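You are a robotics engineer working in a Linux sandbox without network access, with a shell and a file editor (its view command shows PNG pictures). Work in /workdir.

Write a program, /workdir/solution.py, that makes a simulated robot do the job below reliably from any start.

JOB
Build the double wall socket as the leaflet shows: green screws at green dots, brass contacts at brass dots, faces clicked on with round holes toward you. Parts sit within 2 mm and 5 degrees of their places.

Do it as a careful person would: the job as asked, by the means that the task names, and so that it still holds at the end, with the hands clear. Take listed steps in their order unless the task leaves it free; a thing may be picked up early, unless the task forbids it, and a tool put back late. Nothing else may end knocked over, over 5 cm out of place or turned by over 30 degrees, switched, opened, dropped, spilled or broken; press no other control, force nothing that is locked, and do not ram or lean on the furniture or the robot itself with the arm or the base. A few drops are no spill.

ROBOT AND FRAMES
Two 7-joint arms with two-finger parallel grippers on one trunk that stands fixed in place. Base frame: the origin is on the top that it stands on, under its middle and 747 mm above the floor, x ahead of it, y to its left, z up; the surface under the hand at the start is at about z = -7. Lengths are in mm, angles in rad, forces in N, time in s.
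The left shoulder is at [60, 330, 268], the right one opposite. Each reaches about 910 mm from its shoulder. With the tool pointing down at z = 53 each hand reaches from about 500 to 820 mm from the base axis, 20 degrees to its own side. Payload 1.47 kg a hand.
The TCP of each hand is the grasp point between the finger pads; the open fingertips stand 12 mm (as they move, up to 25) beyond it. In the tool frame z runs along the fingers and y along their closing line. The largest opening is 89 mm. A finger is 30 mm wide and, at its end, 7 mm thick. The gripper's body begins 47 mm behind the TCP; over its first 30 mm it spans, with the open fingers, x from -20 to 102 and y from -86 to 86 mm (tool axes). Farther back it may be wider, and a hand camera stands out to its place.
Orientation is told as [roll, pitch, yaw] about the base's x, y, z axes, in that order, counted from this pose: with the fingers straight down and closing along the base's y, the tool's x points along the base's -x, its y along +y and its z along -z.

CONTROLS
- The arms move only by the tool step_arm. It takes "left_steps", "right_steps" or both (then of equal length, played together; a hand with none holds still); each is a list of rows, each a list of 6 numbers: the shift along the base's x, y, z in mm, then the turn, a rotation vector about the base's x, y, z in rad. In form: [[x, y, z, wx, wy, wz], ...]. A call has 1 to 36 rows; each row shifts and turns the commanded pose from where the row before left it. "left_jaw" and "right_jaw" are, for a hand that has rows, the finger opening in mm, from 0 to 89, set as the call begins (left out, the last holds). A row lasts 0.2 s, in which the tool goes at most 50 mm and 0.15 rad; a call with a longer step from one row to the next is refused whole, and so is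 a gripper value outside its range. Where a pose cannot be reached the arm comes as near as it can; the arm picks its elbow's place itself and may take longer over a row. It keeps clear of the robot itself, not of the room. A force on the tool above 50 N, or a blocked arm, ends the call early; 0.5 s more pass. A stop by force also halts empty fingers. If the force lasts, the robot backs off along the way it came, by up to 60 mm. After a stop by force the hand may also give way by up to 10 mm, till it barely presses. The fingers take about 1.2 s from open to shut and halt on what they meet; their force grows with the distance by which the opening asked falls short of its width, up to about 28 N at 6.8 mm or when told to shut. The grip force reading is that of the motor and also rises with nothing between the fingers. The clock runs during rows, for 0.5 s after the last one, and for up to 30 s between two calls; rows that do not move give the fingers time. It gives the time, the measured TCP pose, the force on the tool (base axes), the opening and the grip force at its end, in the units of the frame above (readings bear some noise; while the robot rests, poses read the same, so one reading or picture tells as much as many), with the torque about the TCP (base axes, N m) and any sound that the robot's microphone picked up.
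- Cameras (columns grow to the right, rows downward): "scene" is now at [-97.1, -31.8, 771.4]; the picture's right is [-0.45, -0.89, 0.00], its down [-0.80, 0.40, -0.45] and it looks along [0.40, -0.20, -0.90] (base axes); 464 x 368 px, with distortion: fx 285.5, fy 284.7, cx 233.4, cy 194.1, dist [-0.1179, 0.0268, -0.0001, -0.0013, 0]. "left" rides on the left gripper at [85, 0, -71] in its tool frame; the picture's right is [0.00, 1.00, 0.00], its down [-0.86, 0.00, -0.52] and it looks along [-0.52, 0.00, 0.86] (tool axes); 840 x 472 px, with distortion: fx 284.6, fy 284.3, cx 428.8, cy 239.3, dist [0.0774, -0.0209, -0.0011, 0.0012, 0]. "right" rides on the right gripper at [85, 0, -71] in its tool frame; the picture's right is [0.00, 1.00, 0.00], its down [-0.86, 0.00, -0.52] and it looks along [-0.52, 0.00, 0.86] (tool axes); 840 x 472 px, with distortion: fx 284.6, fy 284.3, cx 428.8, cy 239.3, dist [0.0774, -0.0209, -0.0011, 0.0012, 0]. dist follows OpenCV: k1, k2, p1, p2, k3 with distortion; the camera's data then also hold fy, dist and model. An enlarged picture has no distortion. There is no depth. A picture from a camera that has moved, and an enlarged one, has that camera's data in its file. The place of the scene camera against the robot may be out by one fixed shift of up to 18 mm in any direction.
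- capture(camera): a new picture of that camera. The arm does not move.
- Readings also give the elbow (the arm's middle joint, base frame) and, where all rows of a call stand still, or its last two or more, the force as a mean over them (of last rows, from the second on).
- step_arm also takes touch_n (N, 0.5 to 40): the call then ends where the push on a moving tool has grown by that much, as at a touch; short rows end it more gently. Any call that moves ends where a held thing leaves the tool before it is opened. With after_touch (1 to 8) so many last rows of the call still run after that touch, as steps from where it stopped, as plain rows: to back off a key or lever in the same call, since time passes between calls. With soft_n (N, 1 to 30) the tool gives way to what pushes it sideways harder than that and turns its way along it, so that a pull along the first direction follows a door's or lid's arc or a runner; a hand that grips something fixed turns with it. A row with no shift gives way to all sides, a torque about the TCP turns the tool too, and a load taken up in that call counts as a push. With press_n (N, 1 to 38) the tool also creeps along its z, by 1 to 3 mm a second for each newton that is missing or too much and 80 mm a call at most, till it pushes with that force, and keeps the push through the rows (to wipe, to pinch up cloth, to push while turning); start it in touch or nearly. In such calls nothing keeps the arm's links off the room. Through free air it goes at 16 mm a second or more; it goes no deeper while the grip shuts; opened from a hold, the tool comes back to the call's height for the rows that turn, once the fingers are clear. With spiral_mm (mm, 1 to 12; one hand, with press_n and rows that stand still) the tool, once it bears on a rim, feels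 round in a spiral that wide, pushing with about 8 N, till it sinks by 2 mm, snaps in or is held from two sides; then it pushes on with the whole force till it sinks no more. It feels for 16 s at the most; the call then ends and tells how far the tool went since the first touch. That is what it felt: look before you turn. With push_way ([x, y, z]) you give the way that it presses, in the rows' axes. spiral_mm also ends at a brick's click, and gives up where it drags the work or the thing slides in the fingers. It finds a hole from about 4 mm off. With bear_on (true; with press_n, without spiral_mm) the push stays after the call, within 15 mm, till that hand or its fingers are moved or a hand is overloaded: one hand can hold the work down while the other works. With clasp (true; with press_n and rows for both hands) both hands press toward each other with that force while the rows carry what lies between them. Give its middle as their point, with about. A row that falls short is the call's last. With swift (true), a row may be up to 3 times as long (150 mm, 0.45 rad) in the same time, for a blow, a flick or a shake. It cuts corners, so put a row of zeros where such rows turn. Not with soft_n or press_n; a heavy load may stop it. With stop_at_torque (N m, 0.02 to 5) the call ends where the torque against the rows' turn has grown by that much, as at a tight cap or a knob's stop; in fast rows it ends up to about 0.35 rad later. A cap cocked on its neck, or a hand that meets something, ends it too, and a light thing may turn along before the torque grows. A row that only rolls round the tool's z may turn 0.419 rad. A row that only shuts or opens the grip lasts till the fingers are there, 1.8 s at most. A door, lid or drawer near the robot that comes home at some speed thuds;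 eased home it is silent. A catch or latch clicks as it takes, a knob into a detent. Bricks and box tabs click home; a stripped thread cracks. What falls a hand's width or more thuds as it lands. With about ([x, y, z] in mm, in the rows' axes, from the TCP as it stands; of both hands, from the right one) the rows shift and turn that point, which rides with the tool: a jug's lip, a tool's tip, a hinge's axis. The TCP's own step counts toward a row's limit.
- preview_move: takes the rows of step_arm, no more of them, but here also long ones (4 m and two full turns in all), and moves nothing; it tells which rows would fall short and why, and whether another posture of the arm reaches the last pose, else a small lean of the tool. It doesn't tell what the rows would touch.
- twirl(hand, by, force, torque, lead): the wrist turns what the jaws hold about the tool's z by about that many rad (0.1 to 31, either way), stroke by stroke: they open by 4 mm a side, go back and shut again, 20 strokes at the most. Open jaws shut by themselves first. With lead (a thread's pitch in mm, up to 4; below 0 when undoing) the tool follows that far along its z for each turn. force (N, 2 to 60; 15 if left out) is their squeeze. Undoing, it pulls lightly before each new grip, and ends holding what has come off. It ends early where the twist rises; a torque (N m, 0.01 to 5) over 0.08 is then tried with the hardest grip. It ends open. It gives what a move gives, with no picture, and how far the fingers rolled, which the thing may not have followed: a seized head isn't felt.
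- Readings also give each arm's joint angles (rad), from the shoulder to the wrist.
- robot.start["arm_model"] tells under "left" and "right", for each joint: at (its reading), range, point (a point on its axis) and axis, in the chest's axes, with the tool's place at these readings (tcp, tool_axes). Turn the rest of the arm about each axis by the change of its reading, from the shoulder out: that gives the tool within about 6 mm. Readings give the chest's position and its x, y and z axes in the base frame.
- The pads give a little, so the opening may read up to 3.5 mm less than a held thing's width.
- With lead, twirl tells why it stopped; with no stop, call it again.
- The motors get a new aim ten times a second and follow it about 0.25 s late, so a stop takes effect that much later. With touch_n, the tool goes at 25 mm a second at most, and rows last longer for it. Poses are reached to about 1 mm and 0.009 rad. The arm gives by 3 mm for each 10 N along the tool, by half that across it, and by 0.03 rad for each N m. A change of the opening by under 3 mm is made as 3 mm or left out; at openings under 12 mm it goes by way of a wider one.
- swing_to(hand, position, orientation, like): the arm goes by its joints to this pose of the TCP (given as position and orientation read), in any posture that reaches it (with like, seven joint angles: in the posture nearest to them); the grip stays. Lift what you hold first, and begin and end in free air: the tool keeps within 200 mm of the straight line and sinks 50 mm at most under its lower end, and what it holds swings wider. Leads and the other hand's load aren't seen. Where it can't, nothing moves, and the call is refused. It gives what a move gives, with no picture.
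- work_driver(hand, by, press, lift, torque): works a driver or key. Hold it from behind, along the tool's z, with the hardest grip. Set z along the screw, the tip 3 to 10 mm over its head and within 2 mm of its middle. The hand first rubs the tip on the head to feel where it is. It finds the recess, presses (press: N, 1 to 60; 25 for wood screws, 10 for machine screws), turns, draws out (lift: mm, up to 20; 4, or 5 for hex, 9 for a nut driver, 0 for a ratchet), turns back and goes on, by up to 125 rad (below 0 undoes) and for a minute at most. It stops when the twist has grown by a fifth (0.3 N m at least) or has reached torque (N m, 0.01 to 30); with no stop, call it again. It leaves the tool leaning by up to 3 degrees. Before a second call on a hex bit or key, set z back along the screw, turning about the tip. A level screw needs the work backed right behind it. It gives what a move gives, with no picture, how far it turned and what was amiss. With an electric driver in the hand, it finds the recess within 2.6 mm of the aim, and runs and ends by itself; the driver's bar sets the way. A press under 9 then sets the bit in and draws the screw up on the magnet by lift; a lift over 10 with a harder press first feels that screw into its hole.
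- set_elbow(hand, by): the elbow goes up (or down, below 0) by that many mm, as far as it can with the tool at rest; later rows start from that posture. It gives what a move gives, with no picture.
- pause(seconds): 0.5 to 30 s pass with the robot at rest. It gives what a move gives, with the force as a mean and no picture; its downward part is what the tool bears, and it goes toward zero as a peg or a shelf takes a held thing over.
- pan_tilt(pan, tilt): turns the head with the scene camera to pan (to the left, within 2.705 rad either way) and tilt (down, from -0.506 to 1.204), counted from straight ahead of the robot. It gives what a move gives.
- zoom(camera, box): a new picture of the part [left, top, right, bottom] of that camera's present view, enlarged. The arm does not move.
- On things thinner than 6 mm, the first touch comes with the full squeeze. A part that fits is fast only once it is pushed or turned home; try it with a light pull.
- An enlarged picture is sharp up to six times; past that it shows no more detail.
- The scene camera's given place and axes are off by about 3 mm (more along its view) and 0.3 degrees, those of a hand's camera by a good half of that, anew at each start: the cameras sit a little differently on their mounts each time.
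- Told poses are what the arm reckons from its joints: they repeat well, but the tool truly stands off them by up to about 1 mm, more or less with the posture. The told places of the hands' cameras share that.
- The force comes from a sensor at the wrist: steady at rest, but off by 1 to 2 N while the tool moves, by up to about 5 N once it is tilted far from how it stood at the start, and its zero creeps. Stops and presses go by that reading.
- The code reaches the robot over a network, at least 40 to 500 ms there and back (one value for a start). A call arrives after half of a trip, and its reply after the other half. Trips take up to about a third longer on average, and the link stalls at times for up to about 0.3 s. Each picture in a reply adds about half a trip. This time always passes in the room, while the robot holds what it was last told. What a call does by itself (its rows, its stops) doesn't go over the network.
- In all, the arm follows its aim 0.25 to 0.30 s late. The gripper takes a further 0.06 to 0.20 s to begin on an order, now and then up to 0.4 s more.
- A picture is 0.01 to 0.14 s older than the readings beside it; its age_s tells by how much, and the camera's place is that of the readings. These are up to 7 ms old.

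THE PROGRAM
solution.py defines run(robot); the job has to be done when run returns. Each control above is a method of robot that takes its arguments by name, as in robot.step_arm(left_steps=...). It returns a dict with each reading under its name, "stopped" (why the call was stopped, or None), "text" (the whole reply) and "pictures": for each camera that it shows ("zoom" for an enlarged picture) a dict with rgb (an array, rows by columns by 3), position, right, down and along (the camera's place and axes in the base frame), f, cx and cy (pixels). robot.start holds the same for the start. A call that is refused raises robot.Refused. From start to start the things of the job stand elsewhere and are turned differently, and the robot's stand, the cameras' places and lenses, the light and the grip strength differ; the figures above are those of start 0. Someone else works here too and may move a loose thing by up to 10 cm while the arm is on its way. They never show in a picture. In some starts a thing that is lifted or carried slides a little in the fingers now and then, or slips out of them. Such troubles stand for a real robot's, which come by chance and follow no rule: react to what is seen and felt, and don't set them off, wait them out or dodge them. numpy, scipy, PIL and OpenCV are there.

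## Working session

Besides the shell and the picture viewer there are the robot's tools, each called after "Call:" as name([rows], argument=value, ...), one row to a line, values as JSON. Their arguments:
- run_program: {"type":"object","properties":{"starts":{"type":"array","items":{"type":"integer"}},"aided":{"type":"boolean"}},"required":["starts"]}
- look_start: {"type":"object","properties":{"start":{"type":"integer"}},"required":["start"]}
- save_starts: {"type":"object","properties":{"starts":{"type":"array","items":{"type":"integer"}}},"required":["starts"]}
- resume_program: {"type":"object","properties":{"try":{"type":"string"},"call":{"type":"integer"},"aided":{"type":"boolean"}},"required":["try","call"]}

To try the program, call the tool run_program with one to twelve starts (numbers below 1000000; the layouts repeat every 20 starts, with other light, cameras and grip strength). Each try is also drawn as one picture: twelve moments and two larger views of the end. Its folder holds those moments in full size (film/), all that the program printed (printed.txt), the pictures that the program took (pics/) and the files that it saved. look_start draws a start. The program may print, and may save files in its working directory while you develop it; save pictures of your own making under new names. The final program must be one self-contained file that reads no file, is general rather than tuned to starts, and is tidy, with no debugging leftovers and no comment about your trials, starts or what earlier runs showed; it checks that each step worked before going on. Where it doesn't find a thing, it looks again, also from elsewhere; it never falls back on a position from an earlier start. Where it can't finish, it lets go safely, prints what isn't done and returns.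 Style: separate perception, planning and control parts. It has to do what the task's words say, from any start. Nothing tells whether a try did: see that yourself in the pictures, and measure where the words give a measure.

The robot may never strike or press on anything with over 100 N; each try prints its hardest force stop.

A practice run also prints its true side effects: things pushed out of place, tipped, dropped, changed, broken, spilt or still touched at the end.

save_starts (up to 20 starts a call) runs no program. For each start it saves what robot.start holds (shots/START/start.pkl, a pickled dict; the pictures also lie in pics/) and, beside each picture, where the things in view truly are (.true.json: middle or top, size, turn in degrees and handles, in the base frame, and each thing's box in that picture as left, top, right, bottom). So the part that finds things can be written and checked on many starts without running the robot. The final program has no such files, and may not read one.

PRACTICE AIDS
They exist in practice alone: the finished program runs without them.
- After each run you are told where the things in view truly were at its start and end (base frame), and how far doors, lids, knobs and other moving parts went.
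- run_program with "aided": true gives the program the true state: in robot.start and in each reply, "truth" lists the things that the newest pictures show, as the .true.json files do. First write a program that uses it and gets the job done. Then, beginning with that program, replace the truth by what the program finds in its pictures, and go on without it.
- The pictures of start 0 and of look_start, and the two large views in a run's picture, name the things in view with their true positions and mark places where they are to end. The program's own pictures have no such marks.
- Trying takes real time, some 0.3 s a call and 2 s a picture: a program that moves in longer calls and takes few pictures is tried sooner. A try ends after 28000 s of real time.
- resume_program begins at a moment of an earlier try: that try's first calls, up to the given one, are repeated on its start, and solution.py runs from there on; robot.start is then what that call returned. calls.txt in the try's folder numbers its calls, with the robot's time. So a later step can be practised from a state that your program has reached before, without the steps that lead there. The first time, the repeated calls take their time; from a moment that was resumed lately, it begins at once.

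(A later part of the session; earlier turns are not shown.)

```bash
cd /workdir/dev; cat src/40_plan.py src/50_grasp.py
```

```text
# ======================================================================================================================
# Planning
# ======================================================================================================================

DOWN = np.diag([-1.0, 1.0, -1.0, 1.0])  # the tool's attitude at zero roll, pitch and yaw
HIGH = 370.0  # at this TCP height the hand clears everything on the table
HEADROOM = 52.0  # over the table, what travels clears the parts and the jig
JOINT_MARGIN = 0.04
TURNS = np.array([0, 1, -1, 2, -2, 3, -3, 4]) * PI / 4

# Spheres (centre, radius) round the gripper's body and camera, in the tool frame.
HAND_SPHERES = np.array([(0, 0, -72, 28), (0, 50, -62, 28), (0, -50, -62, 28), (45, 0, -78, 28), (80, 0, -72, 30),
                         (0, 0, -120, 50), (0, 0, -185, 46)], float)


def tool_pose(place, yaw, lean=(0, 0)):
    """The tool pointing down, turned by yaw, then leant by a level rotation vector."""
    return pose(place, (*lean, 0)) @ flat_pose((0, 0, 0), yaw) @ DOWN


def yaw_and_lean(tool):
    lean = unit(np.cross(UP, -tool[:3, 2])) * tilt_of(tool @ DOWN)
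    return yaw_of(pose(turn=-lean) @ tool @ DOWN), lean[:2]


def backed_off(tool, rise):
    """The tool drawn back along its fingers until it is that much higher."""
    return tool @ pose((0, 0, rise / tool[2, 2]))


def line(start, goal, step, turn_step):
    """Evenly spaced poses after start up to goal."""
    shift, turn = origin(goal) - origin(start), turn_between(start, goal)
    count = max(1, int(np.ceil(max(np.linalg.norm(shift) / step, np.linalg.norm(turn) / turn_step))))
    attitude = shifted(start, -origin(start))
    return [pose(origin(start) + shift * share, turn * share) @ attitude for share in np.arange(1, count + 1) / count]


class Chain:
    """The kinematics of one arm."""

    def __init__(self, start, hand):
        model = start["arm_model"][hand]
        chest = frame_of(start["chest position"], start["chest axes"])
        self.home = np.array(model["at"])
        self.low, self.high = np.array(model["range"]).T
        self.points = apply(chest, model["point"])
        self.axes = unit(model["axis"]) @ chest[:3, :3].T
        self.tool = chest @ frame_of(model["tcp"], model["tool_axes"])
        self.cross = np.cross(np.eye(3), self.axes[:, None])
        self.base = self.points[0, :2]
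        self.sense = -np.sign(self.axes[0, 2])  # the two arms count their upright joints in opposite ways

    def forward(self, angles):
        """The tool pose, and a point on each joint's axis with its direction."""
        change = (angles - self.home)[:, None, None]
        turns = np.eye(3) + np.sin(change) * self.cross + (1 - np.cos(change)) * self.cross @ self.cross
        frame, points, axes = np.eye(4), np.empty((7, 3)), np.empty((7, 3))
        turn, shift = frame[:3, :3], frame[:3, 3]
        for joint in range(7):
            points[joint], axes[joint] = turn @ self.points[joint] + shift, turn @ self.axes[joint]
            turn[:] = turn @ turns[joint]
            shift[:] = points[joint] - turn @ self.points[joint]
        return frame @ self.tool, points, axes

    def solve(self, angles, goal):
        """The posture that reaches goal with the least joint motion, or None if that leaves a joint's range."""
        for _ in range(25):
            tool, points, axes = self.forward(angles)
            miss = np.r_[(origin(goal) - origin(tool)) / 300, turn_between(tool, goal)]
            if np.abs(miss).max() < 2e-3:
                return angles if self.slack(angles) > 0 else None
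            jacobian = np.vstack([np.cross(axes, origin(tool) - points).T / 300, axes.T])
            step = jacobian.T @ np.linalg.solve(jacobian @ jacobian.T + 1e-3 * np.eye(6), miss)
            angles = angles + step / max(1, np.abs(step).max() / 0.4)
        return None

    def slack(self, angles):
        return min((angles - self.low).min(), (self.high - angles).min())

    def bearing(self, tool):
        """Distance and direction of the tool from the arm's base."""
        offset = origin(tool)[:2] - self.base
        return np.linalg.norm(offset), np.arctan2(offset[1], offset[0])

    def natural(self, goal):
        """The posture with the elbow up that reaches goal, or None."""
        direction = self.bearing(goal @ pose((0, 0, -200)))[1]
        wrist = wrap(yaw_and_lean(goal)[0] - direction - PI)
        angles = self.solve(np.array([-self.sense * direction, 0, 0, 2.2, 0, 1, self.sense * wrist]), goal)
        return angles if angles is not None and self.slack(angles) > JOINT_MARGIN else None


def column_distance(points, place, heights):
    """Distances of points from an upright line segment."""
    return np.hypot(np.linalg.norm(points[:, :2] - place, axis=1), points[:, 2] - np.clip(points[:, 2], *heights))


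def arm_clearance(bench, chain, angles):
    """The least room between the arm and the table, the leaflets, the mast and the two arms' columns."""
    tool, joints, _ = chain.forward(angles)
    hand = np.vstack([apply(tool, HAND_SPHERES[:, :3]), joints[5]])
    centres = np.vstack([hand, np.linspace(joints[3], joints[5], 5)[:-1]])
    radii = np.r_[HAND_SPHERES[:, 3], [48] * 5]
    other_base = chain.base * [1, -1]
    distances = [centres[:, 2] - bench.table - 22, column_distance(centres, (0, 0), (0, 800)) - 45,
                 column_distance(centres, other_base, (0, 200)) - 52, column_distance(centres, other_base, (230, 560)) - 80,
                 *[shape.distance(apply(inverse(place), centres)) - 8 for shape, place in bench.tall_bodies()]]
    own_column = column_distance(hand, chain.base, (0, 280)) - 52 - radii[:len(hand)]
    return min((np.array(distances) - radii).min(), own_column.min())


def trace(bench, chain, angles, path, load=None):
    """The posture at the end of a path, or None if the arm or its load (points in the tool frame) can't follow it."""
    least = min(0.0, arm_clearance(bench, chain, angles) - 2)
    for tool in path:
        angles = chain.solve(angles, tool)
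        if angles is None or arm_clearance(bench, chain, angles) < least:
            return None
        if load is not None and load_clearance(bench, chain, apply(tool, load)) < 0:
            return None
    return angles


def load_clearance(bench, chain, points):
    columns = [column_distance(points, place, (0, 300)).min() - 52 for place in (chain.base, chain.base * [1, -1], (0, 0))]
    return min(*columns, *[shape.distance(apply(inverse(place), points)).min() - 4 for shape, place in bench.tall_bodies()])


def crossings(chain, angles, start, goal):
    """Ways from start to goal, straight and curved round the arm's base; the wrist turns the way that it has room."""
    (yaw, lean), (last_yaw, last_lean) = yaw_and_lean(start), yaw_and_lean(goal)
    (radius, direction), (last_radius, last_direction) = chain.bearing(start), chain.bearing(goal)
    wrist = chain.sense * angles[6] - (last_direction - direction)
    spin = wrap(wrist + last_yaw - yaw) - wrist
    count = 2 + int(max(gap(start, goal)[0] / 45, abs(spin) / 0.3, np.linalg.norm(last_lean - lean) / 0.15))
    shares = np.arange(1, count + 1) / count
    straight = origin(start) + np.outer(shares, origin(goal) - origin(start))
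    directions = direction + shares * (last_direction - direction)
    for bulge in (None, 0, 90, -90):
        places = straight.copy()
        if bulge is not None:
            radii = radius + shares * (last_radius - radius) + bulge * np.sin(PI * shares)
            places[:, :2] = chain.base + radii[:, None] * np.c_[np.cos(directions), np.sin(directions)]
        yield [tool_pose(place, yaw + share * spin, lean + share * (last_lean - lean))
               for place, share in zip(places, shares)]


def routes(bench, chain, angles, start, goal, load):
    """Clear paths between two poses over the work, lowest first, each with the posture it ends in."""
    for level in (None, 190.0, HIGH):
        ends = [tool if level is None else at_height(tool, max(level, tool[2, 3])) for tool in (start, goal)]
        for crossing in crossings(chain, angles, *ends):
            crossing = [raised(tool, max(0, bench.table + HEADROOM - 3 - apply(tool, load)[:, 2].min()))
                        for tool in [ends[0], *crossing]]
            path = [*line(start, crossing[0], 60, 0.3), *crossing[1:], *line(crossing[-1], goal, 60, 0.3)]
            last = trace(bench, chain, angles, path, load)
            if last is not None:
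                yield path, last



@dataclass
class Grasp:
    tool: np.ndarray
    width: float  # of the part between the pads
    opening: float  # with which the fingers come down
    cost: float


@lru_cache(maxsize=64)
def finger_points(opening):
    fingers = finger_shape(opening)
    return np.vstack([fingers.corners, fingers.sample(fingers.creases())[0][::4]])


def finger_clearance(tool, opening, bodies):
    fingers, points = finger_shape(opening), apply(tool, finger_points(opening))
    return min((min(shape.distance(apply(inverse(place), points)).min(),
                    fingers.distance(apply(inverse(tool) @ place, shape.corners)).min()) for shape, place in bodies),
               default=np.inf)


def hold_on(thing, site, tool):
    """How well the pads hold a site: by the area that they cover of it, and by how near that is to its centre."""
    shares = np.linspace(-0.95, 0.95, 20)
    points = np.insert(np.array(list(itertools.product(shares, shares))), site.axis, 0, axis=1) * site.half
    local = apply(inverse(tool) @ thing.pose, points + site.centre)
    covered = (np.abs(local[:, 0]) < 14) & (local[:, 2] < tip_reach(2 * site.half[site.axis]) - 1)
    if not covered.any():
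        return 0.0
    area = covered.mean() * 4 * np.prod(np.delete(site.half, site.axis))
    return area / (area + 30) / (1 + np.linalg.norm(points[covered].mean(0)) / 20)


def site_poses(thing, site, pitches, slides, heights):
    """Tool poses with a site between the pads, each with its pitch from the steepest way down."""
    centre, bottom = apply(thing.pose, site.centre), thing.corners[:, 2].min()
    tips = finger_shape(2 * site.half[site.axis] + 6, False).corners
    for side, pitch in itertools.product((1, -1), pitches):
        closing = side * thing.pose[:3, site.axis]
        along = unit(np.cross(UP, closing))
        tool = frame_of(centre, [along, closing, np.cross(along, closing)]) @ pose(turn=(0, pitch, 0))
        tool = tool @ pose((np.clip(14 * pitch, -10, 10), 0, -20))
        for slide, height in itertools.product(slides, heights):
            yield shifted(tool, slide * along + UP * (bottom + height - apply(tool, tips)[:, 2].min())), pitch


def fitting_poses(thing):
    """The tool poses square on a part, from which it can be built in."""
    site = thing.kind.sites[0]
    height = thing.kind.tip_height + tip_reach(2 * site.half[1] + 6)
    return [(thing.pose @ tool_pose((0, site.centre[1], height), yaw), 0.0) for yaw in (0, PI)]


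def is_steep(tool):
    """Whether the fingers point down far enough, and close levelly enough, to work on the table."""
    return tool[2, 2] < -0.3 and abs(tool[2, 1]) < 0.4


def grasps(bench, thing, site, poses):
    """Those of the tool poses at which the fingers have room and find a hold, and that haven't failed before."""
    width, room = 2 * site.half[site.axis], bench.room()
    bodies = bench.bodies(thing.middle, thing.kind.shape.radius + 40, thing)
    for tool, pitch in poses:
        hold = hold_on(thing, site, tool)
        if hold < 0.1 or not is_steep(tool):
            continue
        openings = [width + spare for spare in (thing.kind.spare, 7, 4.5)]
        clearance, opening = max((min(finger_clearance(tool, opening, bodies), 1.5), opening) for opening in openings)
        if clearance > -0.3 and finger_clearance(tool, width + 3, [thing.body]) > -0.3:
            crowded = np.mean(room(apply(tool, block(15, opening / 2 + 7, [25]))) < 0)
            failed = sum(np.all(np.less(gap(tool, miss), (5, 0.1))) for miss in thing.misses)
            yield Grasp(tool, width, opening, abs(pitch) - 2 * hold - 0.3 * clearance + 0.5 * crowded + 3 * failed)


def reaches(bench, chain, tool):
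    """Whether the arm can work at this pose and stand back from it."""
    postures = (chain.natural(place) for place in (tool, backed_off(tool, HEADROOM)))
    return all(angles is not None and arm_clearance(bench, chain, angles) > 0 for angles in postures)


def seat_pose(bench, step):
    """Where a step's part has to go: its seat in the jig, shifted and turned as the parts that guide it are."""
    local = [inverse(bench.jig.pose) @ thing.pose for thing in bench.things if thing.seated and thing.kind in step.guides]
    offsets = [(place[0, 3], place[1, 3] - np.copysign(NESTS[0], place[1, 3]), yaw_of(place))
               for place in local if abs(place[1, 3] - step.seat[1]) < 30]
    x, y, yaw = np.mean(offsets or [(0, 0, 0)], axis=0)
    return bench.jig.pose @ flat_pose(np.add(step.seat, (x, y, 0)), yaw)


@dataclass
class Move:
    hand: str
    thing: Thing
    grasp: Grasp
    target: np.ndarray  # the pose in which the thing is to be left
    cost: float


def fitting_moves(bench, chains, thing, seat):
    """The ways to carry a part straight to its seat; chains names the hands, the one at work first."""
    for grasp in grasps(bench, thing, thing.kind.sites[0], fitting_poses(thing)):
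        for rank, (hand, chain) in enumerate(chains.items()):
            if all(reaches(bench, chain, tool) for tool in (grasp.tool, seat @ inverse(thing.pose) @ grasp.tool)):
                yield Move(hand, thing, grasp, seat, grasp.cost + rank + chain.bearing(grasp.tool)[0] / 2000)


def free_spots(bench, thing, near_to):
    """Places on the bare table with room for this thing and the fingers round it, well apart and nearest first."""
    points = bench.grid[::5, ::5].reshape(-1, 3) + UP * bench.table
    radius = thing.kind.shape.radius
    room = np.min([bench.room()(points), *[level_gap(points, other.middle) - other.kind.shape.radius
                                           for other in bench.things if other is not thing]], axis=0)
    cost = np.where(room > max(radius, 45), level_gap(points, near_to) - 4 * np.minimum(room, radius + 40), np.inf)
    spots = []
    while np.isfinite(cost.min()) and len(spots) < 6:
        spots.append(points[cost.argmin()])
        cost[level_gap(points, spots[-1]) < 70] = np.inf
    return spots


def resting_places(bench, shape, rest, spots):
    """Poses in which a shape lies on a given side at these spots."""
    return [flat_pose(place, yaw_of(bench.jig.pose) + turn) @ resting_poses(shape)[rest] for place in spots for turn in TURNS]


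def within_reach(bench, chain, grip, targets):
    """Those of a thing's resting places in which the arm can leave it when it holds it with this grip."""
    for target in targets:
        tool = target @ inverse(grip)
        if apply(tool, block(13, 10, [24.5]))[:, 2].min() > bench.table - 1 and is_steep(tool) and reaches(bench, chain, tool):
            yield target


def staging_moves(bench, chains, thing, seat):
    """The ways to lay a part on a free spot from where it can be built in, or else to lay it nearer to upright."""
    pitches = np.radians([0, 15, -15, 25, -25, 35, -35, 45, -45, 60, -60])
    choices = [*grasps(bench, thing, thing.kind.sites[0], fitting_poses(thing))]
    for site in thing.kind.sites:
        if abs(thing.pose[2, site.axis]) < 0.4:
            choices += grasps(bench, thing, site, site_poses(thing, site, pitches, (0, 8, -8, 18, -18), (1.5,)))
    choices.sort(key=lambda grasp: grasp.cost)
    spots = free_spots(bench, thing, (thing.middle + origin(seat)) / 2)
    uprightness = [lying[2, 2] for lying in resting_poses(thing.kind.shape)]
    rests = [rest for rest in np.argsort(uprightness)[::-1] if rest == UPRIGHT or uprightness[rest] > thing.pose[2, 2] + 0.3]
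    for rest in rests:
        targets = [target for target in resting_places(bench, thing.kind.shape, rest, spots)
                   if rest != UPRIGHT or any(fitting_moves(bench, chains, Thing(thing.kind, target), seat))]
        for grasp, (hand, chain) in itertools.product(choices, chains.items()):
            if reaches(bench, chain, grasp.tool):
                for target in within_reach(bench, chain, inverse(grasp.tool) @ thing.pose, targets):
                    yield Move(hand, thing, grasp, target, grasp.cost)
```

```bash
cd /workdir/dev; cat src/60_control.py src/70_job.py
```

```text
# ======================================================================================================================
# Control
# ======================================================================================================================

class Setback(Exception):
    """A step went wrong in a way that another try may mend."""


class Arm:
    """Moves one arm, works its gripper and takes pictures with its camera."""

    def __init__(self, robot, bench, hand):
        self.robot, self.bench, self.hand = robot, bench, hand
        self.side = 1 if hand == "left" else -1
        self.chain = Chain(robot.start, hand)
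        self.read(robot.start)
        self.aim = self.tool  # the commanded pose, on which the next rows build
        self.unloaded = self.force  # the force as last read in free air
        self.lens = robot.capture(camera=hand)["pictures"][hand]
        self.mount = inverse(self.tool) @ camera_pose(self.lens)
        self.correction = np.eye(4)  # from the told to the true camera
        self.parked = self.ready = False

    def read(self, reply):
        def reading(name):
            return np.array(reply[f"{self.hand}_{name}"], float)

        self.tool = pose(reading("position"), Rotation.from_euler("xyz", reading("orientation")).as_rotvec()) @ DOWN
        self.angles, self.force, self.opening = reading("joint angles"), reading("ft_force"), float(reading("opening"))
        self.heard = str(reply.get("heard") or "")

    def rows(self, path):
        """The steps along a path, in whole tenths of a millimetre and thousandths of a radian, so that none is lost."""
        rows, reached = [], self.aim
        for goal in path:
            shift, turn = (origin(goal) - origin(reached)).round(1), turn_between(reached, goal).round(3)
            rows.append([*map(float, shift), *map(float, turn)])
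            reached = pose(origin(reached) + shift, turn) @ shifted(reached, -origin(reached))
        return {f"{self.hand}_steps": rows}, reached

    def can_follow(self, path):
        """Asks the robot whether it reaches these poses without meeting itself."""
        path = path[::-1][::1 + len(path) // 36][::-1]
        try:
            return "short" not in self.robot.preview_move(**self.rows(path)[0])["text"]
        except self.robot.Refused:
            return False

    def step(self, path, **options):
        """Plays poses as rows and tells why they ended early, if they did."""
        for first in range(0, len(path), 36):
            (rows, reached), start = self.rows(path[first:first + 36]), self.aim
            reply = self.robot.step_arm(**rows, **options)
            self.read(reply)
            self.aim = reached
            if reply["stopped"]:
                way = unit(origin(self.aim) - origin(start))
                on_line = shifted(self.aim, way * (way @ (origin(self.tool) - origin(self.aim))))
                self.aim = on_line if "row's line" in reply["stopped"] and near(on_line, self.tool) else self.tool
                return reply["stopped"]
        return None

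    def follow(self, path, step=35.0, turn_step=0.14):
        """Moves through free air."""
        poses = [tool for start, goal in zip([self.aim, *path], path) for tool in line(start, goal, step, turn_step)]
        for _ in range(3):
            stopped = self.step([*poses, path[-1]])
            if stopped:
                raise Setback(stopped)
            if near(self.tool, self.aim):
                self.unloaded = self.force
                return
            self.aim = self.tool
            poses = line(self.aim, path[-1], step, turn_step)
        raise Setback(f"the {self.hand} arm falls short of a pose")

    def feel(self, *legs, force=4.0):
        """Moves along legs (goal, length of a row) until it touches something; tells whether it did."""
        starts = [self.aim, *[goal for goal, _ in legs]]
        stopped = self.step([tool for start, (goal, step) in zip(starts, legs) for tool in line(start, goal, step, 0.03)],
                            touch_n=force)
        if stopped and "as was asked" not in stopped:
            raise Setback(stopped)
        return bool(stopped)

    def settle(self, goal):
        """Creeps to goal, and learns from where the tool ends how far the reckoned aim has drifted."""
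        self.follow([goal], 1.0, 0.01)
        self.aim = shifted(self.aim, 0.5 * (origin(self.tool) - origin(self.aim)))

    def press(self, most):
        """From a touch, presses down step by step, giving way sideways, until something snaps; tells whether it did."""
        for _ in range(20):
            push = self.force - self.unloaded
            self.step([shifted(self.aim, [*np.clip(0.22 * push[:2], -1, 1), -1.3])])
            if "snap" in self.heard or self.force[2] - self.unloaded[2] > most - 4:
                break
        return "snap" in self.heard

    def wait(self):
        self.step([self.aim] * 5)

    def set_jaw(self, opening):
        self.step([self.aim], **{f"{self.hand}_jaw": float(np.clip(opening, 0, 89))})

    def swing(self, goal, like):
        orientation = Rotation.from_matrix((goal @ DOWN)[:3, :3]).as_euler("xyz")
        self.read(self.robot.swing_to(hand=self.hand, position=origin(goal).tolist(), orientation=orientation.tolist(),
                                      like=like.tolist()))
        self.aim = self.tool

    def straighten(self):
        """Brings the elbow back up where long moves have let it wander."""
        like = self.chain.natural(self.aim)
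        if like is not None and 0.25 < np.abs(like - self.angles).max() < 2:
            postures = np.linspace(self.angles, like, 7)
            if all(arm_clearance(self.bench, self.chain, angles) > 0 and self.chain.forward(angles)[0][2, 3]
                   > min(self.tool[2, 3] - 4, self.bench.table + 100) for angles in postures):
                with suppress(self.robot.Refused):
                    self.swing(self.aim, like)

    def travel(self, goal, load=None, then=()):
        """Goes over the work to goal if that, and the poses to follow then, can be reached; tells whether it went."""
        tips = finger_shape(self.opening, False).corners
        load = tips if load is None else np.vstack([tips, load])
        for path, _ in itertools.islice(routes(self.bench, self.chain, self.angles, self.aim, goal, load), 5):
            if self.can_follow([*path, *then]):
                self.parked = False
                self.follow(path, 46.0)
                return True
        return False

    def park(self):
        """Goes up and out to its own side, where it is out of the other arm's way."""
        goal = tool_pose((self.chain.base[0] + 60, self.chain.base[1] + self.side * 380, HIGH), -self.side * PI / 2)
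        if not self.parked and not self.travel(goal):
            raise Setback(f"the {self.hand} arm finds no way to its side")
        self.parked = True

    def view(self, box=None):
        """An undistorted picture of the whole field of view, or of a box in it."""
        box = box or [0, 0, *self.lens["rgb"].shape[1::-1]]
        picture = self.robot.zoom(camera=self.hand, box=box)["pictures"]["zoom"]
        return View(picture, camera_pose(picture) @ self.correction, [(finger_shape(self.opening), self.tool)])

    def close_up(self, points, margin=0.0):
        """An enlarged picture that holds these points with a margin round them."""
        points = (points[:, None] + block(margin, margin, [0])).reshape(-1, 3)
        return self.view(zoom_box(self.lens, apply(inverse(self.tool @ self.mount), points)))

    def calibrate(self):
        """Finds from the fingers' outlines how the camera truly sits on the gripper."""
        errors = []
        for opening in (30, 50, 70, 89):
            self.set_jaw(opening)
            self.step([self.aim])
            fingers = finger_shape(self.opening, False)
            view = self.close_up(apply(self.tool, fingers.corners))
            view.screens = []
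            fit = fit_pose([view], fingers, self.tool, (2.5, 2.5, 2.5, 0.003, 0.003, 0.003), trials=250)
            if fit.support > 0.3:
                errors.append(twist_of(inverse(view.camera) @ self.tool @ inverse(fit.pose) @ view.camera))
        if errors:
            self.correction = pose(*np.median(errors, axis=0).reshape(2, 3))
            self.mount = self.mount @ self.correction
            self.ready = True


class Team:
    """The two arms. One works while the other waits at its own side."""

    def __init__(self, robot, bench):
        self.arm, self.idle = [Arm(robot, bench, hand) for hand in ("left", "right")]

    @property
    def chains(self):
        return {arm.hand: arm.chain for arm in (self.arm, self.idle)}

    def rise(self):
        """Lifts both hands over everything; the one that is nearer to the middle is to work first."""
        self.arm, self.idle = sorted((self.arm, self.idle), key=lambda arm: arm.side * arm.tool[1, 3])
        for arm in (self.arm, self.idle):
            with suppress(Setback):
                arm.follow([at_height(arm.aim, max(HIGH, arm.aim[2, 3]))])

    def use(self, hand):
        if hand != self.arm.hand:
            self.arm, self.idle = self.idle, self.arm
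        self.idle.park()
        return self.arm


def near(first, second):
    """Whether two tool poses agree as well as the arm can hold a pose."""
    distance, angle = gap(first, second)
    return distance < 2.2 and angle < 0.022



# ======================================================================================================================
# The job
# ======================================================================================================================

# From where the left hand looks over the table: x, y and yaw. The right hand's are their mirror images.
STATIONS = [(340, 60, 0), (270, 90, PI), (380, 400, PI), (440, 330, PI / 2)]

# How far a guessed pose may be out, along and about the base's axes.
ROUGH = (4, 4, 1, 0.03, 0.03, 0.1)
ROUGH_AND_TILTED = (5, 5, 3, 0.14, 0.14, 0.1)
CLOSE = (2.5, 2.5, 1.5, 0.03, 0.03, 0.04)
EXACT = (1, 1, 0.6, 0.008, 0.008, 0.012)


class Scout:
    """Finds and measures things with the hands' cameras and keeps the bench up to date."""

    def __init__(self, team, bench):
        self.team, self.bench = team, bench
        self.rejected = []

    def survey(self, until=None, thorough=False):
        """Looks over the table from all stations, or until all parts of one kind are known."""
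        self.rejected = []
        for hand in list(self.team.chains):
            arm = self.team.use(hand)
            arm.set_jaw(89)
            for x, y, yaw in STATIONS:
                if until and until not in self.bench.missing():
                    return
                if arm.travel(tool_pose((x, arm.side * y, HIGH - 20), arm.side * yaw)):
                    arm.straighten()
                    if not arm.ready:
                        arm.calibrate()
                    self.look_round(until if thorough else None)

    def look_at(self, point):
        """Brings the working hand's camera over a point; tells whether it could."""
        arm = self.team.arm
        arm.set_jaw(89)
        spot_below = np.r_[point[:2], self.bench.table + 170]
        yaws = yaw_and_lean(arm.aim)[0] + TURNS
        goals = (tool_pose(spot_below, yaw) @ pose((back, 0, 0)) for back in (0, 90) for yaw in yaws)
        return any(reaches(self.bench, arm.chain, goal) and arm.travel(goal) for goal in goals)

    def look_round(self, lost=None):
        """Adds the missing things that are in view. A part of the kind that is lost may lie anyhow and anywhere."""
        view = self.team.arm.view()
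        self.bench.note_surroundings(view)
        for kind in self.bench.missing():
            for guess, spread, depth in self.guesses(view, kind, kind is lost):
                if kind in self.bench.missing() and not self.examine(kind, guess, spread, depth):
                    self.rejected.append((kind, origin(guess)))

    def guesses(self, view, kind, lost):
        """Poses worth a closer look, each with how far it may be out."""
        if kind in (BRASS, TINNED):
            for tray in self.bench.all_of(TRAY):
                slots = [tray.pose @ pose((0, y, 0)) for y in TRAY_SLOTS]
                yield from ((slot, CLOSE, 2) for slot in slots if view.sees(apply(slot, kind.shape.corners)).all())
            if not lost:
                return
        rests = range(len(resting_poses(kind.shape))) if lost and kind.sites and kind is not PLATE else [UPRIGHT]
        floor = self.bench.table + (14 if kind is PLATE else 0)
        found = [item for rest in rests for item in spot(view, kind, floor, rest, 0.42 if lost else 0.55)]
        room = self.bench.room()
        found = [guess for _, guess in sorted(found, key=lambda item: -item[0]) if self.may_lie(view, kind, guess, room, lost)]
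        for guess in found[:8 if lost else 4]:
            yield (guess, ROUGH_AND_TILTED, 16) if kind is PLATE else (guess, ROUGH, 7 if lost or kind is JIG else 1)

    def may_lie(self, view, kind, guess, room, lost):
        """Whether a guess is in plain view, on the table, and not at something that is known to be no such part."""
        middle = apply(guess, kind.shape.middle)
        return (view.sees(apply(guess, kind.shape.corners)).mean() > 0.9 and room(middle[None])[0] > -kind.shape.radius - 25
                and all(level_gap(middle, chain.base) > 85 for chain in self.team.chains.values())
                and all(shape.distance(apply(inverse(place), [middle]))[0] > 0 for shape, place in self.bench.tall_bodies())
                and (lost or kind is PLATE or all(thing.plan_gap(middle) > 0 for thing in self.bench.things))
                and sum(other is kind and level_gap(place, origin(guess)) < 20 for other, place in self.rejected) < 2)

    def examine(self, kind, guess, spread, depth):
        """Takes a closer look at a guess, and adds the thing if it is there and isn't known yet."""
        def known(place):
            return any(thing.kind.shape is kind.shape and level_gap(thing.middle, apply(place, kind.shape.middle)) < 8
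                       for thing in self.bench.things)

        fit = None if known(guess) else self.identify(Thing(kind, guess), spread, depth)
        if fit is None or known(fit.pose):
            return False
        self.bench.things.append(Thing(kind, levelled(kind.shape, fit.pose)))
        if kind is JIG:
            self.bench.table = self.bench.jig.corners[:, 2].min()
        return True

    def identify(self, thing, spread, depth):
        view = self.team.arm.close_up(thing.corners, 3 * spread[0])
        return recognise(view, thing.kind, thing.pose, spread, self.bench.bodies(thing.middle, without=thing), depth)

    def confirm(self, thing):
        """Measures a loose thing anew; one that is no longer there is forgotten."""
        for tray in self.bench.all_of(TRAY):
            if tray.plan_gap(thing.middle) < 0 and thing.kind in (BRASS, TINNED):
                fit = self.identify(tray, CLOSE, 2)
                if fit:
                    self.bench.move_with_load(tray, levelled(TRAY.shape, fit.pose))
        fit = self.identify(thing, CLOSE, 2) or self.identify(thing, ROUGH_AND_TILTED, 5)
        if fit is None:
            self.bench.lose(thing)
            raise Setback(f"a {thing.kind.name} is no longer where it was")
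        thing.pose = levelled(thing.kind.shape, fit.pose)

    def measure_grip(self, view, thing, grip):
        """The pose in the tool frame of a held thing, which may have slid between the pads."""
        tool = self.team.arm.tool
        for spread in ((1.2, 0.4, 1.2, 0.012, 0.04, 0.012), (5, 1, 4, 0.04, 0.25, 0.04)):
            fit = fit_pose([view], thing.kind.shape, tool @ grip, spread, axes=tool, trials=300)
            if fit.support > 0.45:
                return inverse(tool) @ fit.pose
        raise Setback(f"the {thing.kind.name} isn't seen in the fingers")

    def measure_work(self, view):
        """Measures the jig, and the parts that are built in as far as they show."""
        jig = self.bench.jig
        for spread in (CLOSE, EXACT):
            fit = fit_pose([view], JIG.shape, jig.pose, spread, self.bench.bodies(jig.middle, without=jig))
            if fit.support < 0.3:
                raise Setback("the jig isn't seen")
            self.bench.move_with_load(jig, fit.pose)
        for thing in self.bench.things:
            if thing.seated:
                fit = fit_pose([view], thing.kind.shape, thing.pose, (0.5, 0.5, 0.05, 0.002, 0.002, 0.008),
                               self.bench.bodies(thing.middle, without=thing), trials=30)
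                if fit.support > 0.5 and fit.count > 60:
                    thing.pose = fit.pose


class Builder:
    """Takes the leaflet's steps one by one and tries each again until it has worked."""
    TRIES = 12

    def __init__(self, robot):
        self.bench = Bench()
        self.team = Team(robot, self.bench)
        self.scout = Scout(self.team, self.bench)
        self.held = self.grip = None
        self.to_do = list(STEPS)

    def build(self):
        self.team.rise()
        self.scout.survey()
        while self.to_do:
            self.install(self.to_do[0])
            self.to_do.pop(0)

    def install(self, step):
        upset = False
        for _ in range(self.TRIES):
            try:
                if upset:
                    self.free_hand()
                upset = False
                if self.attempt(step):
                    return
            except Setback as setback:
                print(f"Setback: {setback}.")
                upset = True
        raise Setback(f"a {step.kind.name} could not be built in")

    def attempt(self, step):
        """Builds a part in, or lays it where that can be done next; tells whether it is in."""
        self.find(JIG)
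        self.clear_plate()
        self.find(step.kind)
        things = self.bench.loose(step.kind)
        things = [thing for thing in things if self.bench.jig.plan_gap(thing.middle) < 0] or things
        seat = seat_pose(self.bench, step)
        moves = [move for thing in things for move in fitting_moves(self.bench, self.team.chains, thing, seat)]
        move = min(moves, key=lambda move: move.cost, default=None)
        if move is None or move.cost > 4:
            self.stage(things[0], seat)
            return False
        self.take(move)
        self.insert(step)
        if step.kind is FACE:
            self.click(move.thing, step)
        self.check(move.thing, step)
        return True

    def find(self, kind):
        """Looks for the parts of a kind until all are known: first where one was lost, then everywhere."""
        if kind in self.bench.missing() and kind in self.bench.last_seen and self.scout.look_at(self.bench.last_seen[kind]):
            self.scout.rejected = []
            self.scout.look_round(kind)
        if kind in self.bench.missing():
            self.scout.survey(kind, thorough=True)
        if kind in self.bench.missing():
            raise Setback(f"a {kind.name} isn't found")

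    def clear_plate(self):
        """Lays the wall plate aside if it is over or next to another part, or may hide one."""
        for plate in self.bench.loose(PLATE) if self.to_do[0].kind is not PLATE else ():
            crowds = any(plate.plan_gap(thing.corners) < 15 for thing in self.bench.things if thing is not plate)
            if crowds or (self.bench.missing() and plate.corners[:, 2].max() > self.bench.table + 10):
                self.stage(plate, seat_pose(self.bench, STEPS[-1]))

    def stage(self, thing, seat):
        move = next(staging_moves(self.bench, self.team.chains, thing, seat), None)
        if move is None:
            raise Setback(f"there is no way to take a {thing.kind.name}")
        source = thing.middle
        self.take(move)
        self.lay_down([move.target])
        if self.bench.missing() and self.scout.look_at(source):
            self.scout.rejected = []
            self.scout.look_round()

    def take(self, move):
        arm, thing, grasp = self.team.use(move.hand), move.thing, move.grasp
        grip = inverse(grasp.tool) @ thing.pose
        thing.misses.append(grasp.tool)
        arm.set_jaw(grasp.opening)
        if not arm.travel(backed_off(grasp.tool, HEADROOM), then=[grasp.tool]):
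            raise Setback(f"the {arm.hand} hand finds no way to a {thing.kind.name}")
        arm.straighten()
        self.scout.confirm(thing)
        tool = thing.pose @ inverse(grip)
        if np.any(np.greater(gap(tool, grasp.tool), (9, 0.2))):
            raise Setback(f"a {thing.kind.name} lies otherwise than planned for")
        arm.settle(backed_off(tool, HEADROOM - 4))
        if arm.feel((backed_off(tool, 5), 5), (tool, 1)) and gap(arm.tool, tool)[0] > 2:
            raise Setback(f"the fingers meet something over a {thing.kind.name}")
        arm.set_jaw(0)
        if abs(arm.opening - grasp.width) > 2.5:
            arm.set_jaw(grasp.opening)
            raise Setback(f"the fingers have missed a {thing.kind.name}")
        self.held, self.grip = thing, grip
        arm.follow([backed_off(tool, 6), backed_off(tool, 18), backed_off(tool, HEADROOM)])
        thing.misses.clear()

    def look_at_held(self, *others):
        """Measures how the held thing sits, in a picture that holds these other things too."""
        arm = self.team.arm
        self.held.pose = arm.tool @ self.grip
        view = arm.close_up(np.vstack([thing.corners for thing in (self.held, *others)]), 4)
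        self.grip = self.scout.measure_grip(view, self.held, self.grip)
        self.held.pose = arm.tool @ self.grip
        return view

    def carry_over(self, targets):
        """Brings the held thing over the first of these poses to which there is a way, and returns that."""
        arm, corners = self.team.arm, self.held.kind.shape.corners
        for target in targets:
            tool = target @ inverse(self.grip)
            rise = self.bench.table + HEADROOM - apply(target, corners)[:, 2].min()
            if arm.travel(raised(tool, rise), apply(self.grip, corners), [tool]):
                arm.straighten()
                return target
        raise Setback(f"there is no way for a {self.held.kind.name} to its place")

    def lay_down(self, targets):
        arm = self.team.arm
        target = self.carry_over(targets)
        self.look_at_held()
        tool = target @ inverse(self.grip)
        arm.feel((raised(tool, 40), 5), (raised(tool, 5), 3), (raised(tool, -5), 0.7), force=3)
        if arm.tool[2, 3] > tool[2, 3] + 4:
            arm.follow([raised(tool, HEADROOM)])
            self.bench.bare[level_gap(self.bench.grid, origin(target)) < self.held.kind.shape.radius] = False
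            raise Setback("a spot that seemed free is taken")
        self.let_go()

    def insert(self, step):
        """Lowers the held part into its seat; where it catches, it is lifted, measured again and aimed a little aside."""
        arm = self.team.arm
        self.carry_over([seat_pose(self.bench, step)])
        hover = arm.aim[2, 3]
        for aside in ((0, 0), (0, 0), (0.6, 0), (-0.6, 0), (0, 0.6), (0, -0.6)):
            self.scout.measure_work(self.look_at_held(self.bench.jig))
            tool = seat_pose(self.bench, step) @ pose((*aside, 0)) @ inverse(self.grip)
            arm.settle(at_height(tool, hover - 4))
            arm.feel((at_height(tool, hover - 7), 1.5), (raised(tool, -2), 1))
            if arm.tool[2, 3] - tool[2, 3] < step.kind.drop:
                self.let_go()
                return
            arm.follow([at_height(arm.aim, hover)], 8)
        raise Setback(f"the {step.kind.name} doesn't go into its seat")

    def let_go(self):
        arm = self.team.arm
        self.held.pose, self.held = arm.tool @ self.grip, None
        arm.set_jaw(arm.opening + 5)
        arm.follow([backed_off(arm.aim, rise) for rise in (3, 10, 25, self.rise_to_clear())])

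    def rise_to_clear(self):
        return max(self.bench.table + HEADROOM + 50 - self.team.arm.aim[2, 3], 26)

    def click(self, face, step):
        """Presses on the middle of a face until it snaps on."""
        arm = self.team.arm
        arm.set_jaw(14)
        tool = face.pose @ pose((0, 0, 18.46 + tip_reach(14)))
        tool = shifted(arm.aim, origin(tool) - origin(arm.aim))
        arm.follow([raised(tool, 8)])
        arm.feel((raised(tool, -4), 1))
        snapped = arm.press(46)
        arm.follow([raised(tool, rise) for rise in (0, 4, 30)], 6)
        if not snapped:
            raise Setback("the face hasn't clicked")

    def check(self, thing, step):
        """Measures whether a part sits in its seat."""
        view = self.team.arm.close_up(self.bench.jig.corners, 4)
        thing.pose = seat_pose(self.bench, step)
        self.scout.measure_work(view)
        fit = fit_pose([view], thing.kind.shape, thing.pose, (1, 1, 1.5, 0.03, 0.05, 0.02),
                       self.bench.bodies(thing.middle, without=thing), trials=200)
        thing.pose = fit.pose
        distance, angle = gap(self.bench.jig.pose @ pose(step.seat), fit.pose)
        if fit.support < 0.4:
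            self.bench.lose(thing)
            raise Setback(f"the {thing.kind.name} isn't seen in its seat")
        if distance > 1.8 or angle > 0.07:
            raise Setback(f"the {thing.kind.name} sits {distance:.1f} mm and {np.degrees(angle):.1f} degrees off")
        thing.seated = True

    def free_hand(self):
        """After a setback: lays down what is still held, and lifts the hand clear of the work."""
        arm = self.team.arm
        arm.wait()
        if self.held and arm.opening < 2:
            self.held.pose = arm.tool @ self.grip
            self.bench.lose(self.held)
            self.held = None
        with suppress(Setback):
            arm.follow([backed_off(arm.aim, rise) for rise in (4, 12, self.rise_to_clear())])
        if self.held:
            spots = free_spots(self.bench, self.held, origin(arm.tool))
            rests = np.argsort([-(arm.tool @ self.grip)[2, :3] @ lying[2, :3] for lying in resting_poses(self.held.kind.shape)])
            targets = resting_places(self.bench, self.held.kind.shape, rests[0], spots)
            self.lay_down(within_reach(self.bench, arm.chain, self.grip, targets))


def run(robot):
    builder = Builder(robot)
    try:
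        builder.build()
        print("The double wall socket is built.")
    except (Setback, robot.Refused) as trouble:
        print(f"Stopped: {trouble}. Not built in: {', '.join(step.kind.name for step in builder.to_do)}.")
    with suppress(Setback, robot.Refused):
        builder.free_hand()
        builder.team.arm.park()
```

```bash
cd /workdir/dev; cat x_log.py lib.py lay.py ed.py build.py; ls /workdir /workdir/runs; nproc; free -g; df -h /workdir
```

```text
# ---- development logging (not part of the final program)
import pickle,time,traceback,sys
np.set_printoptions(precision=2,suppress=True,linewidth=200)
_T={};_L=None;_S={'t':0,'n':0,'v':0,'depth':0,'truth':[]};_views=[]
def _six(T): return np.r_[origin(T),np.degrees(Rotation.from_matrix(T[:3,:3]).as_euler('xyz'))].round(2).tolist()
def _log(*a):
    print(f"{_S['n']:4d} {_S['t']:6.1f} v{_S['v']-1:<3d}"+' '*_S['depth'],*a,file=_L,flush=True)
def _fmt(x):
    if isinstance(x,np.ndarray): return str(_six(x) if x.shape==(4,4) else x.round(1) if x.size<8 else x.shape)
    if isinstance(x,Thing): return f'{x.kind.name}@{_six(x.pose)}'
    if isinstance(x,Kind): return x.name
    if isinstance(x,Step): return f'{x.kind.name}{x.seat}'
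    if isinstance(x,Move): return f'{x.hand} {_fmt(x.thing)} tool{_six(x.grasp.tool@DOWN)} w{x.grasp.width} o{x.grasp.opening} c{x.cost:.2f} ->{_six(x.target)}'
    if isinstance(x,Fit): return f'fit{_six(x.pose)} s{x.support:.2f} n{x.count}'
    if isinstance(x,(View,list,tuple)): return '.'
    return str(x)
def _wrap(cls,name,after=None):
    f=getattr(cls,name)
    def g(self,*a,**k):
        _log(f'>{name}',*map(_fmt,a));_S['depth']+=1
        try: r=f(self,*a,**k)
        except Setback as e: _log(f'!{name}',e);raise
        finally: _S['depth']-=1
        if r is not None or after: _log(f'<{name}',_fmt(r),after(self,*a) if after else '')
        return r
    setattr(cls,name,g)
for _n,_f in list(vars(Builder).items()):
    if callable(_f) and _n[0]!='_' and _n not in('rise_to_clear','find','clear_plate','look_at_held','check','build'): _wrap(Builder,_n)
_rel=lambda b,t:_six(inverse(b.jig.pose)@t.pose)
_wrap(Builder,'check',lambda s,t,*a:f'{t.kind.name} rel {_rel(s.bench,t)}')
for _n in('look_at','look_round','confirm'): _wrap(Scout,_n)
_wrap(Scout,'survey',lambda s,*a:f'table {s.bench.table:.1f} missing {[k.name for k in s.bench.missing()]} leaflets {[_six(p) for p in s.bench.leaflets]}\n'+'\n'.join('        '+_fmt(t) for t in s.bench.things))
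_wrap(Scout,'measure_work',lambda s,*a:f'jig {_six(s.bench.jig.pose)} '+' '.join(f'{t.kind.name[:4]}{_rel(s.bench,t)[:2]}' for t in s.bench.things if t.seated))
_wrap(Scout,'measure_grip')
_st=lambda s,*a:f'tool {_six(s.tool@DOWN)} off {origin(s.tool)-origin(s.aim)} F {s.force} o {s.opening}'
for _n in('feel','settle','press','swing'): _wrap(Arm,_n,_st)
for _n in('travel',): _wrap(Arm,_n)
_wrap(Arm,'calibrate',lambda s:_six(s.correction))
_fit0=fit_pose
def fit_pose(views,shape,guess,*a,**k):
    r=_fit0(views,shape,guess,*a,**k)
    _log('  fit',next((q.name for q in KIT if q.shape is shape),'fingers'),_fmt(r),'d',np.round(_six(inverse(guess)@r.pose),1));return r
_lr0=looks_right
def looks_right(view,kind,fit,bodies):
    r=_lr0(view,kind,fit,bodies)
    if fit.support>.3: _log('  looks',kind.name,r,' '.join(f'{t}:{surface_share(view,t,kind.shape,fit.pose,bodies):.2f}' for t in(kind.tone,'warm','table')),f'mark {mark_evidence(view,kind,fit.pose):.2f}')
    return r
_v0=Arm.view
def _view(self,box=None):
    v=_v0(self,box);_S['v']+=1
    _views.append(dict(hand=self.hand,jpg=cv2.imencode('.jpg',v.rgb.astype(np.uint8),[1,96,cv2.IMWRITE_JPEG_SAMPLING_FACTOR,cv2.IMWRITE_JPEG_SAMPLING_FACTOR_444])[1],camera=v.camera,f=v.focal,c=v.centre,tool=self.tool,opening=self.opening,truth=_S['truth'],table=self.bench.table,leaflets=list(self.bench.leaflets),things=[(t.kind.name,t.pose,t.seated) for t in self.bench.things]))
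    return v
Arm.view=_view
class _Spy:
    def __init__(s,r): s._r=r;s.start=r.start;s.Refused=r.Refused
    def __getattr__(s,n):
        def f(**k):
            _S['n']+=1;t0=time.time()
            try: r=getattr(s._r,n)(**k)
            except s.Refused as e: _log('REFUSED',n,e);raise
            _T[n]=_T.get(n,0)+time.time()-t0
            _S['t']=r.get('time_s',_S['t']);_S['truth']=r.get('truth',[])
            if r.get('stopped') and 'as was asked' not in r['stopped']: _log('STOP',r['stopped'])
            if r.get('heard'): _log('HEARD',r['heard'])
            if n=='preview_move' and 'short' in r['text']: _log('PREVIEW',r['text'][:300])
            if n=='step_arm' and sys._getframe(2).f_code.co_name=='press':
                h='left' if 'left_steps' in k else 'right';_log('   p',r[h+'_position'],r[h+'_ft_force'])
            return r
        return f
_run0=run
Builder.TRIES=4
def run(robot):
    global _L
    _L=open('log.txt','w');t=time.time();c=time.process_time()
    try: _run0(_Spy(robot))
    except Exception: traceback.print_exc(file=_L);print(traceback.format_exc()[-500:])
    print(f"calls {_S['n']} views {_S['v']} real {time.time()-t:.0f} cpu {time.process_time()-c:.0f}")
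    _log(_T)
    pickle.dump(_views,open('views.pkl','wb'))
import glob,pickle,sys,time
for _f in sorted(glob.glob('/workdir/dev/src/*.py')): exec(compile(open(_f).read(),_f,'exec'))
np.set_printoptions(precision=2,suppress=True,linewidth=170)
def overlay(view,items,screens=(),zoom=1,crop=None,gain=1):
    im=np.clip(view.rgb[...,::-1]*gain,0,255).astype(np.uint8);off=np.zeros(2)
    if crop:
        uv=view.project(apply(items[0][1],items[0][0].corners));c=(uv.min(0)+uv.max(0))/2;zoom=min(np.array(crop)/(np.ptp(uv,axis=0)+20));off=np.array(crop)/2-c*zoom
    im=cv2.warpAffine(im,np.c_[np.eye(2)*zoom,off],crop or (int(im.shape[1]*zoom),int(im.shape[0]*zoom)),flags=cv2.INTER_CUBIC)
    for (sh,T),col in zip(items,itertools.cycle([(0,0,255),(0,255,0),(255,0,255),(0,255,255)])):
        P=apply(T,sh.edges[0]);P=P[view.sees(P,[*screens,*items])]
        for p in view.project(P)*zoom+off: cv2.circle(im,(int(p[0]*16),int(p[1]*16)),12,col,-1,cv2.LINE_AA,4)
    return im
def grid(ims,cols,out):
    ims=list(ims)
    while len(ims)%cols: ims.append(ims[0]*0)
    cv2.imwrite('/workdir/view/'+out,np.vstack([np.hstack(ims[i:i+cols]) for i in range(0,len(ims),cols)]))
def six(T): return np.r_[origin(T),np.degrees(Rotation.from_matrix(T[:3,:3]).as_euler('xyz'))]
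def V(d):
    return View(dict(rgb=cv2.imdecode(d['jpg'],1),f=d['f'],cx=d['c'][0],cy=d['c'][1]),d['camera'],[(finger_shape(d['opening']),d['tool'])])
def bgr(v,size=None):
    im=v.rgb[...,::-1].astype(np.uint8);return cv2.resize(im,size,interpolation=cv2.INTER_AREA) if size else im.copy()
KINDS={k.name:k for k in KIT}
def load(run):
    return pickle.load(open(sorted(glob.glob(f'/workdir/runs/*{run}/views.pkl'))[-1],'rb'))
def bench_of(o,i=-1):
    b=Bench();d=o[i];b.table=d['table'];b.leaflets=d['leaflets'];b.things=[Thing(KINDS[n],p,s) for n,p,s in d['things']]
    P=b.grid+UP*b.table
    for e in o[:i%len(o)+1]:
        if e['f']<400 and e['tool'][2,3]>120:
            v=V(e);b.bare|=(level_gap(P,origin(v.camera))<1.2*(v.camera[2,3]-b.table))&(v.tone('table',P)>.7)
    return b
_st=pickle.load(open('/workdir/shots/0/start.pkl','rb'));CH={h:Chain(_st,h) for h in('left','right')}
def show(o,i,size=(840,475),things=None,gain=1):
    d=o[i];v=V(d);th=things if things is not None else [(KINDS[n].shape,p) for n,p,s in o[min(i+1,len(o)-1)]['things']]
    im=cv2.resize(overlay(v,th,gain=gain),size,interpolation=cv2.INTER_AREA);cv2.putText(im,str(i),(5,20),0,.7,(0,255,255),2);return im
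import json,pickle,glob
def layout(s):
    th={}
    for f in glob.glob(f'/workdir/shots/{s}/pics/*.true.json'):
        for t in json.load(open(f))['things']: th[(t['name'],tuple(t.get('centre',t.get('top',[]))))]=t
    return [th[k] for k in sorted(th)]
if __name__=='__main__':
    ab={'socket bracket':'Br','socket back':'Bk','socket face':'F','wall plate':'P','brass contact':'c','tinned contact':'t','leaflet':'L'}
    for s in range(20):
        L=layout(s);c=[t for t in L if 'contact' in t['name']][:1]
        print(s,' '.join(f"{ab[t['name']]}({t['centre'][0]:.0f},{t['centre'][1]:.0f})" for t in [t for t in L if t['name'] in ab and 'contact' not in t['name']]+c))
    print(layout(0)[-2])
import glob
def sub(old,new,count=1):
    hits=[f for f in sorted(glob.glob('/workdir/dev/src/*.py')) if old in open(f).read()]
    assert len(hits)==1,(len(hits),old)
    s=open(hits[0]).read();assert count is None or s.count(old)==count,(s.count(old),old)
    open(hits[0],'w').write(s.replace(old,new))
def between(start,end,new):
    hits=[f for f in sorted(glob.glob('/workdir/dev/src/*.py')) if start in open(f).read()]
    assert len(hits)==1,(len(hits),start)
    s=open(hits[0]).read();assert s.count(start)==1,start;i=s.index(start);j=s.index(end,i+1) if end else len(s)
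    open(hits[0],'w').write(s[:i]+new+s[j:])
"""usage: build.py [extra files...]  -> /workdir/solution.py = src/*.py + extras"""
import glob,sys
s=''.join(open(f).read() for f in sorted(glob.glob('/workdir/dev/src/*.py'))).rstrip()+'\n'
for f in sys.argv[1:]: s+='\n\n'+open(f).read()
open('/workdir/solution.py','w').write(s)
/workdir:
dev
pics
runs
shots
solution.py
start0
view

/workdir/runs:
002_start8
003_start8
004_start8
005_start8
006_start8
007_start8
008_start28
008_start48
008_start8
009_start8
010_start8
011_start8
012_start0
012_start12
012_start18
012_start4
012_start9
013_start0
013_start18
014_start0
014_start14
014_start18
014_start3
014_start4
014_start9
015_start12
016_start12
017_start10
017_start12
017_start19
017_start3
017_start7
017_start8
2
               total        used        free      shared  buff/cache   available
Mem:               3           0           3           0           0           3
Swap:              0           0           0
Filesystem      Size  Used Avail Use% Mounted on
/dev/vda        252G  2.8G   79G   4% /
```

```bash
cd /workdir; ls runs/017_start10 runs/017_start10/film; python3 dev/lay.py
```

```text
runs/017_start10:
calls.txt
film
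film.png
log.txt
pics
printed.txt
solution.py
views.pkl

runs/017_start10/film:
00_0s.png
01_27s.png
02_63s.png
03_91s.png
04_126s.png
05_161s.png
06_241s.png
07_303s.png
08_381s.png
09_472s.png
10_651s.png
11_727s.png
0 L(588,-275) Bk(112,-144) Bk(435,137) Br(264,107) Br(331,-28) F(158,-493) F(447,12) P(201,-551) c(211,-359)
1 L(589,15) Bk(422,-50) Bk(459,370) Br(154,151) Br(219,255) F(70,-225) F(440,180) P(307,-186) c(206,-151)
2 L(588,-214) Bk(429,-163) Bk(430,-30) Br(194,91) Br(385,123) F(172,5) F(186,-365) P(144,-171)
3 L(522,183) Bk(161,117) Bk(208,402) Br(239,324) Br(275,214) F(141,-402) F(367,458) P(229,-414) c(299,-109)
4 L(642,113) Bk(469,163) Bk(581,424) Br(329,353) Br(442,289) F(169,335) F(227,-155) P(164,-145) c(283,48)
5 L(596,67) Bk(382,123) Bk(455,-25) Br(199,177) Br(331,313) F(210,-299) F(503,368) P(388,-286) c(249,-113)
6 L(653,-69) Bk(397,279) Bk(400,166) Br(209,87) Br(376,77) F(149,231) F(317,-390) P(463,-216) c(302,-248)
7 L(616,-102) Bk(445,-130) Bk(485,177) Br(220,190) Br(229,111) F(252,-336) F(457,-20) P(275,-415) c(259,-210)
8 L(564,28) Bk(390,343) Bk(391,70) Br(197,174) Br(308,239) F(51,-207) F(148,71) P(269,-321) c(226,-161)
9 L(623,-47) Bk(399,102) Bk(429,-106) Br(140,207) Br(176,26) F(263,-383) F(424,2) P(424,-174) c(298,-181)
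10 L(595,104) Bk(327,585) Bk(415,334) Br(245,461) Br(289,355) F(350,-193) F(398,545) P(171,-188)
11 L(588,136) Bk(369,147) Bk(382,433) Br(146,201) Br(335,301) F(206,395) F(353,-242) P(269,-320) c(254,-94)
12 L(658,175) Bk(215,481) Bk(461,397) Br(355,459) Br(383,338) F(291,583) F(423,-141) P(199,-123) c(270,44)
13 L(577,-127) Bk(410,-3) Bk(418,-92) Br(132,43) Br(270,119) F(2,-169) F(437,126) P(248,-421)
14 L(627,-49) Bk(436,-141) Bk(481,73) Br(176,39) Br(204,156) F(102,-244) F(434,292) P(352,-308) c(241,-256)
15 L(622,49) Bk(361,293) Bk(490,364) Br(244,313) Br(337,388) F(219,-126) P(196,-148)
16 L(596,18) Bk(222,324) Bk(398,49) Br(152,119) Br(275,176) F(117,-229) F(380,275) P(398,-180) c(266,-153)
17 L(656,-31) Bk(187,-169) Bk(388,94) Br(199,53) Br(257,202) F(142,228) F(520,-435) P(464,-54) c(315,-234)
18 L(638,-101) Bk(143,244) Bk(144,-42) Br(250,67) Br(398,176) F(335,-418) F(421,295) P(441,26) c(265,-250)
19 L(632,-64) Bk(177,-152) Bk(455,167) Br(186,13) Br(397,97) F(271,243) F(416,-452) P(437,-180) c(289,-267)
{'name': 'zinc bracket', 'centre': [222.0, -627.0, 3.0], 'size': [106.0, 33.0, 20.0], 'yaw': 87.0, 'tilt': 0, 'foot_top_z': [-7.0, 14.0]}
```

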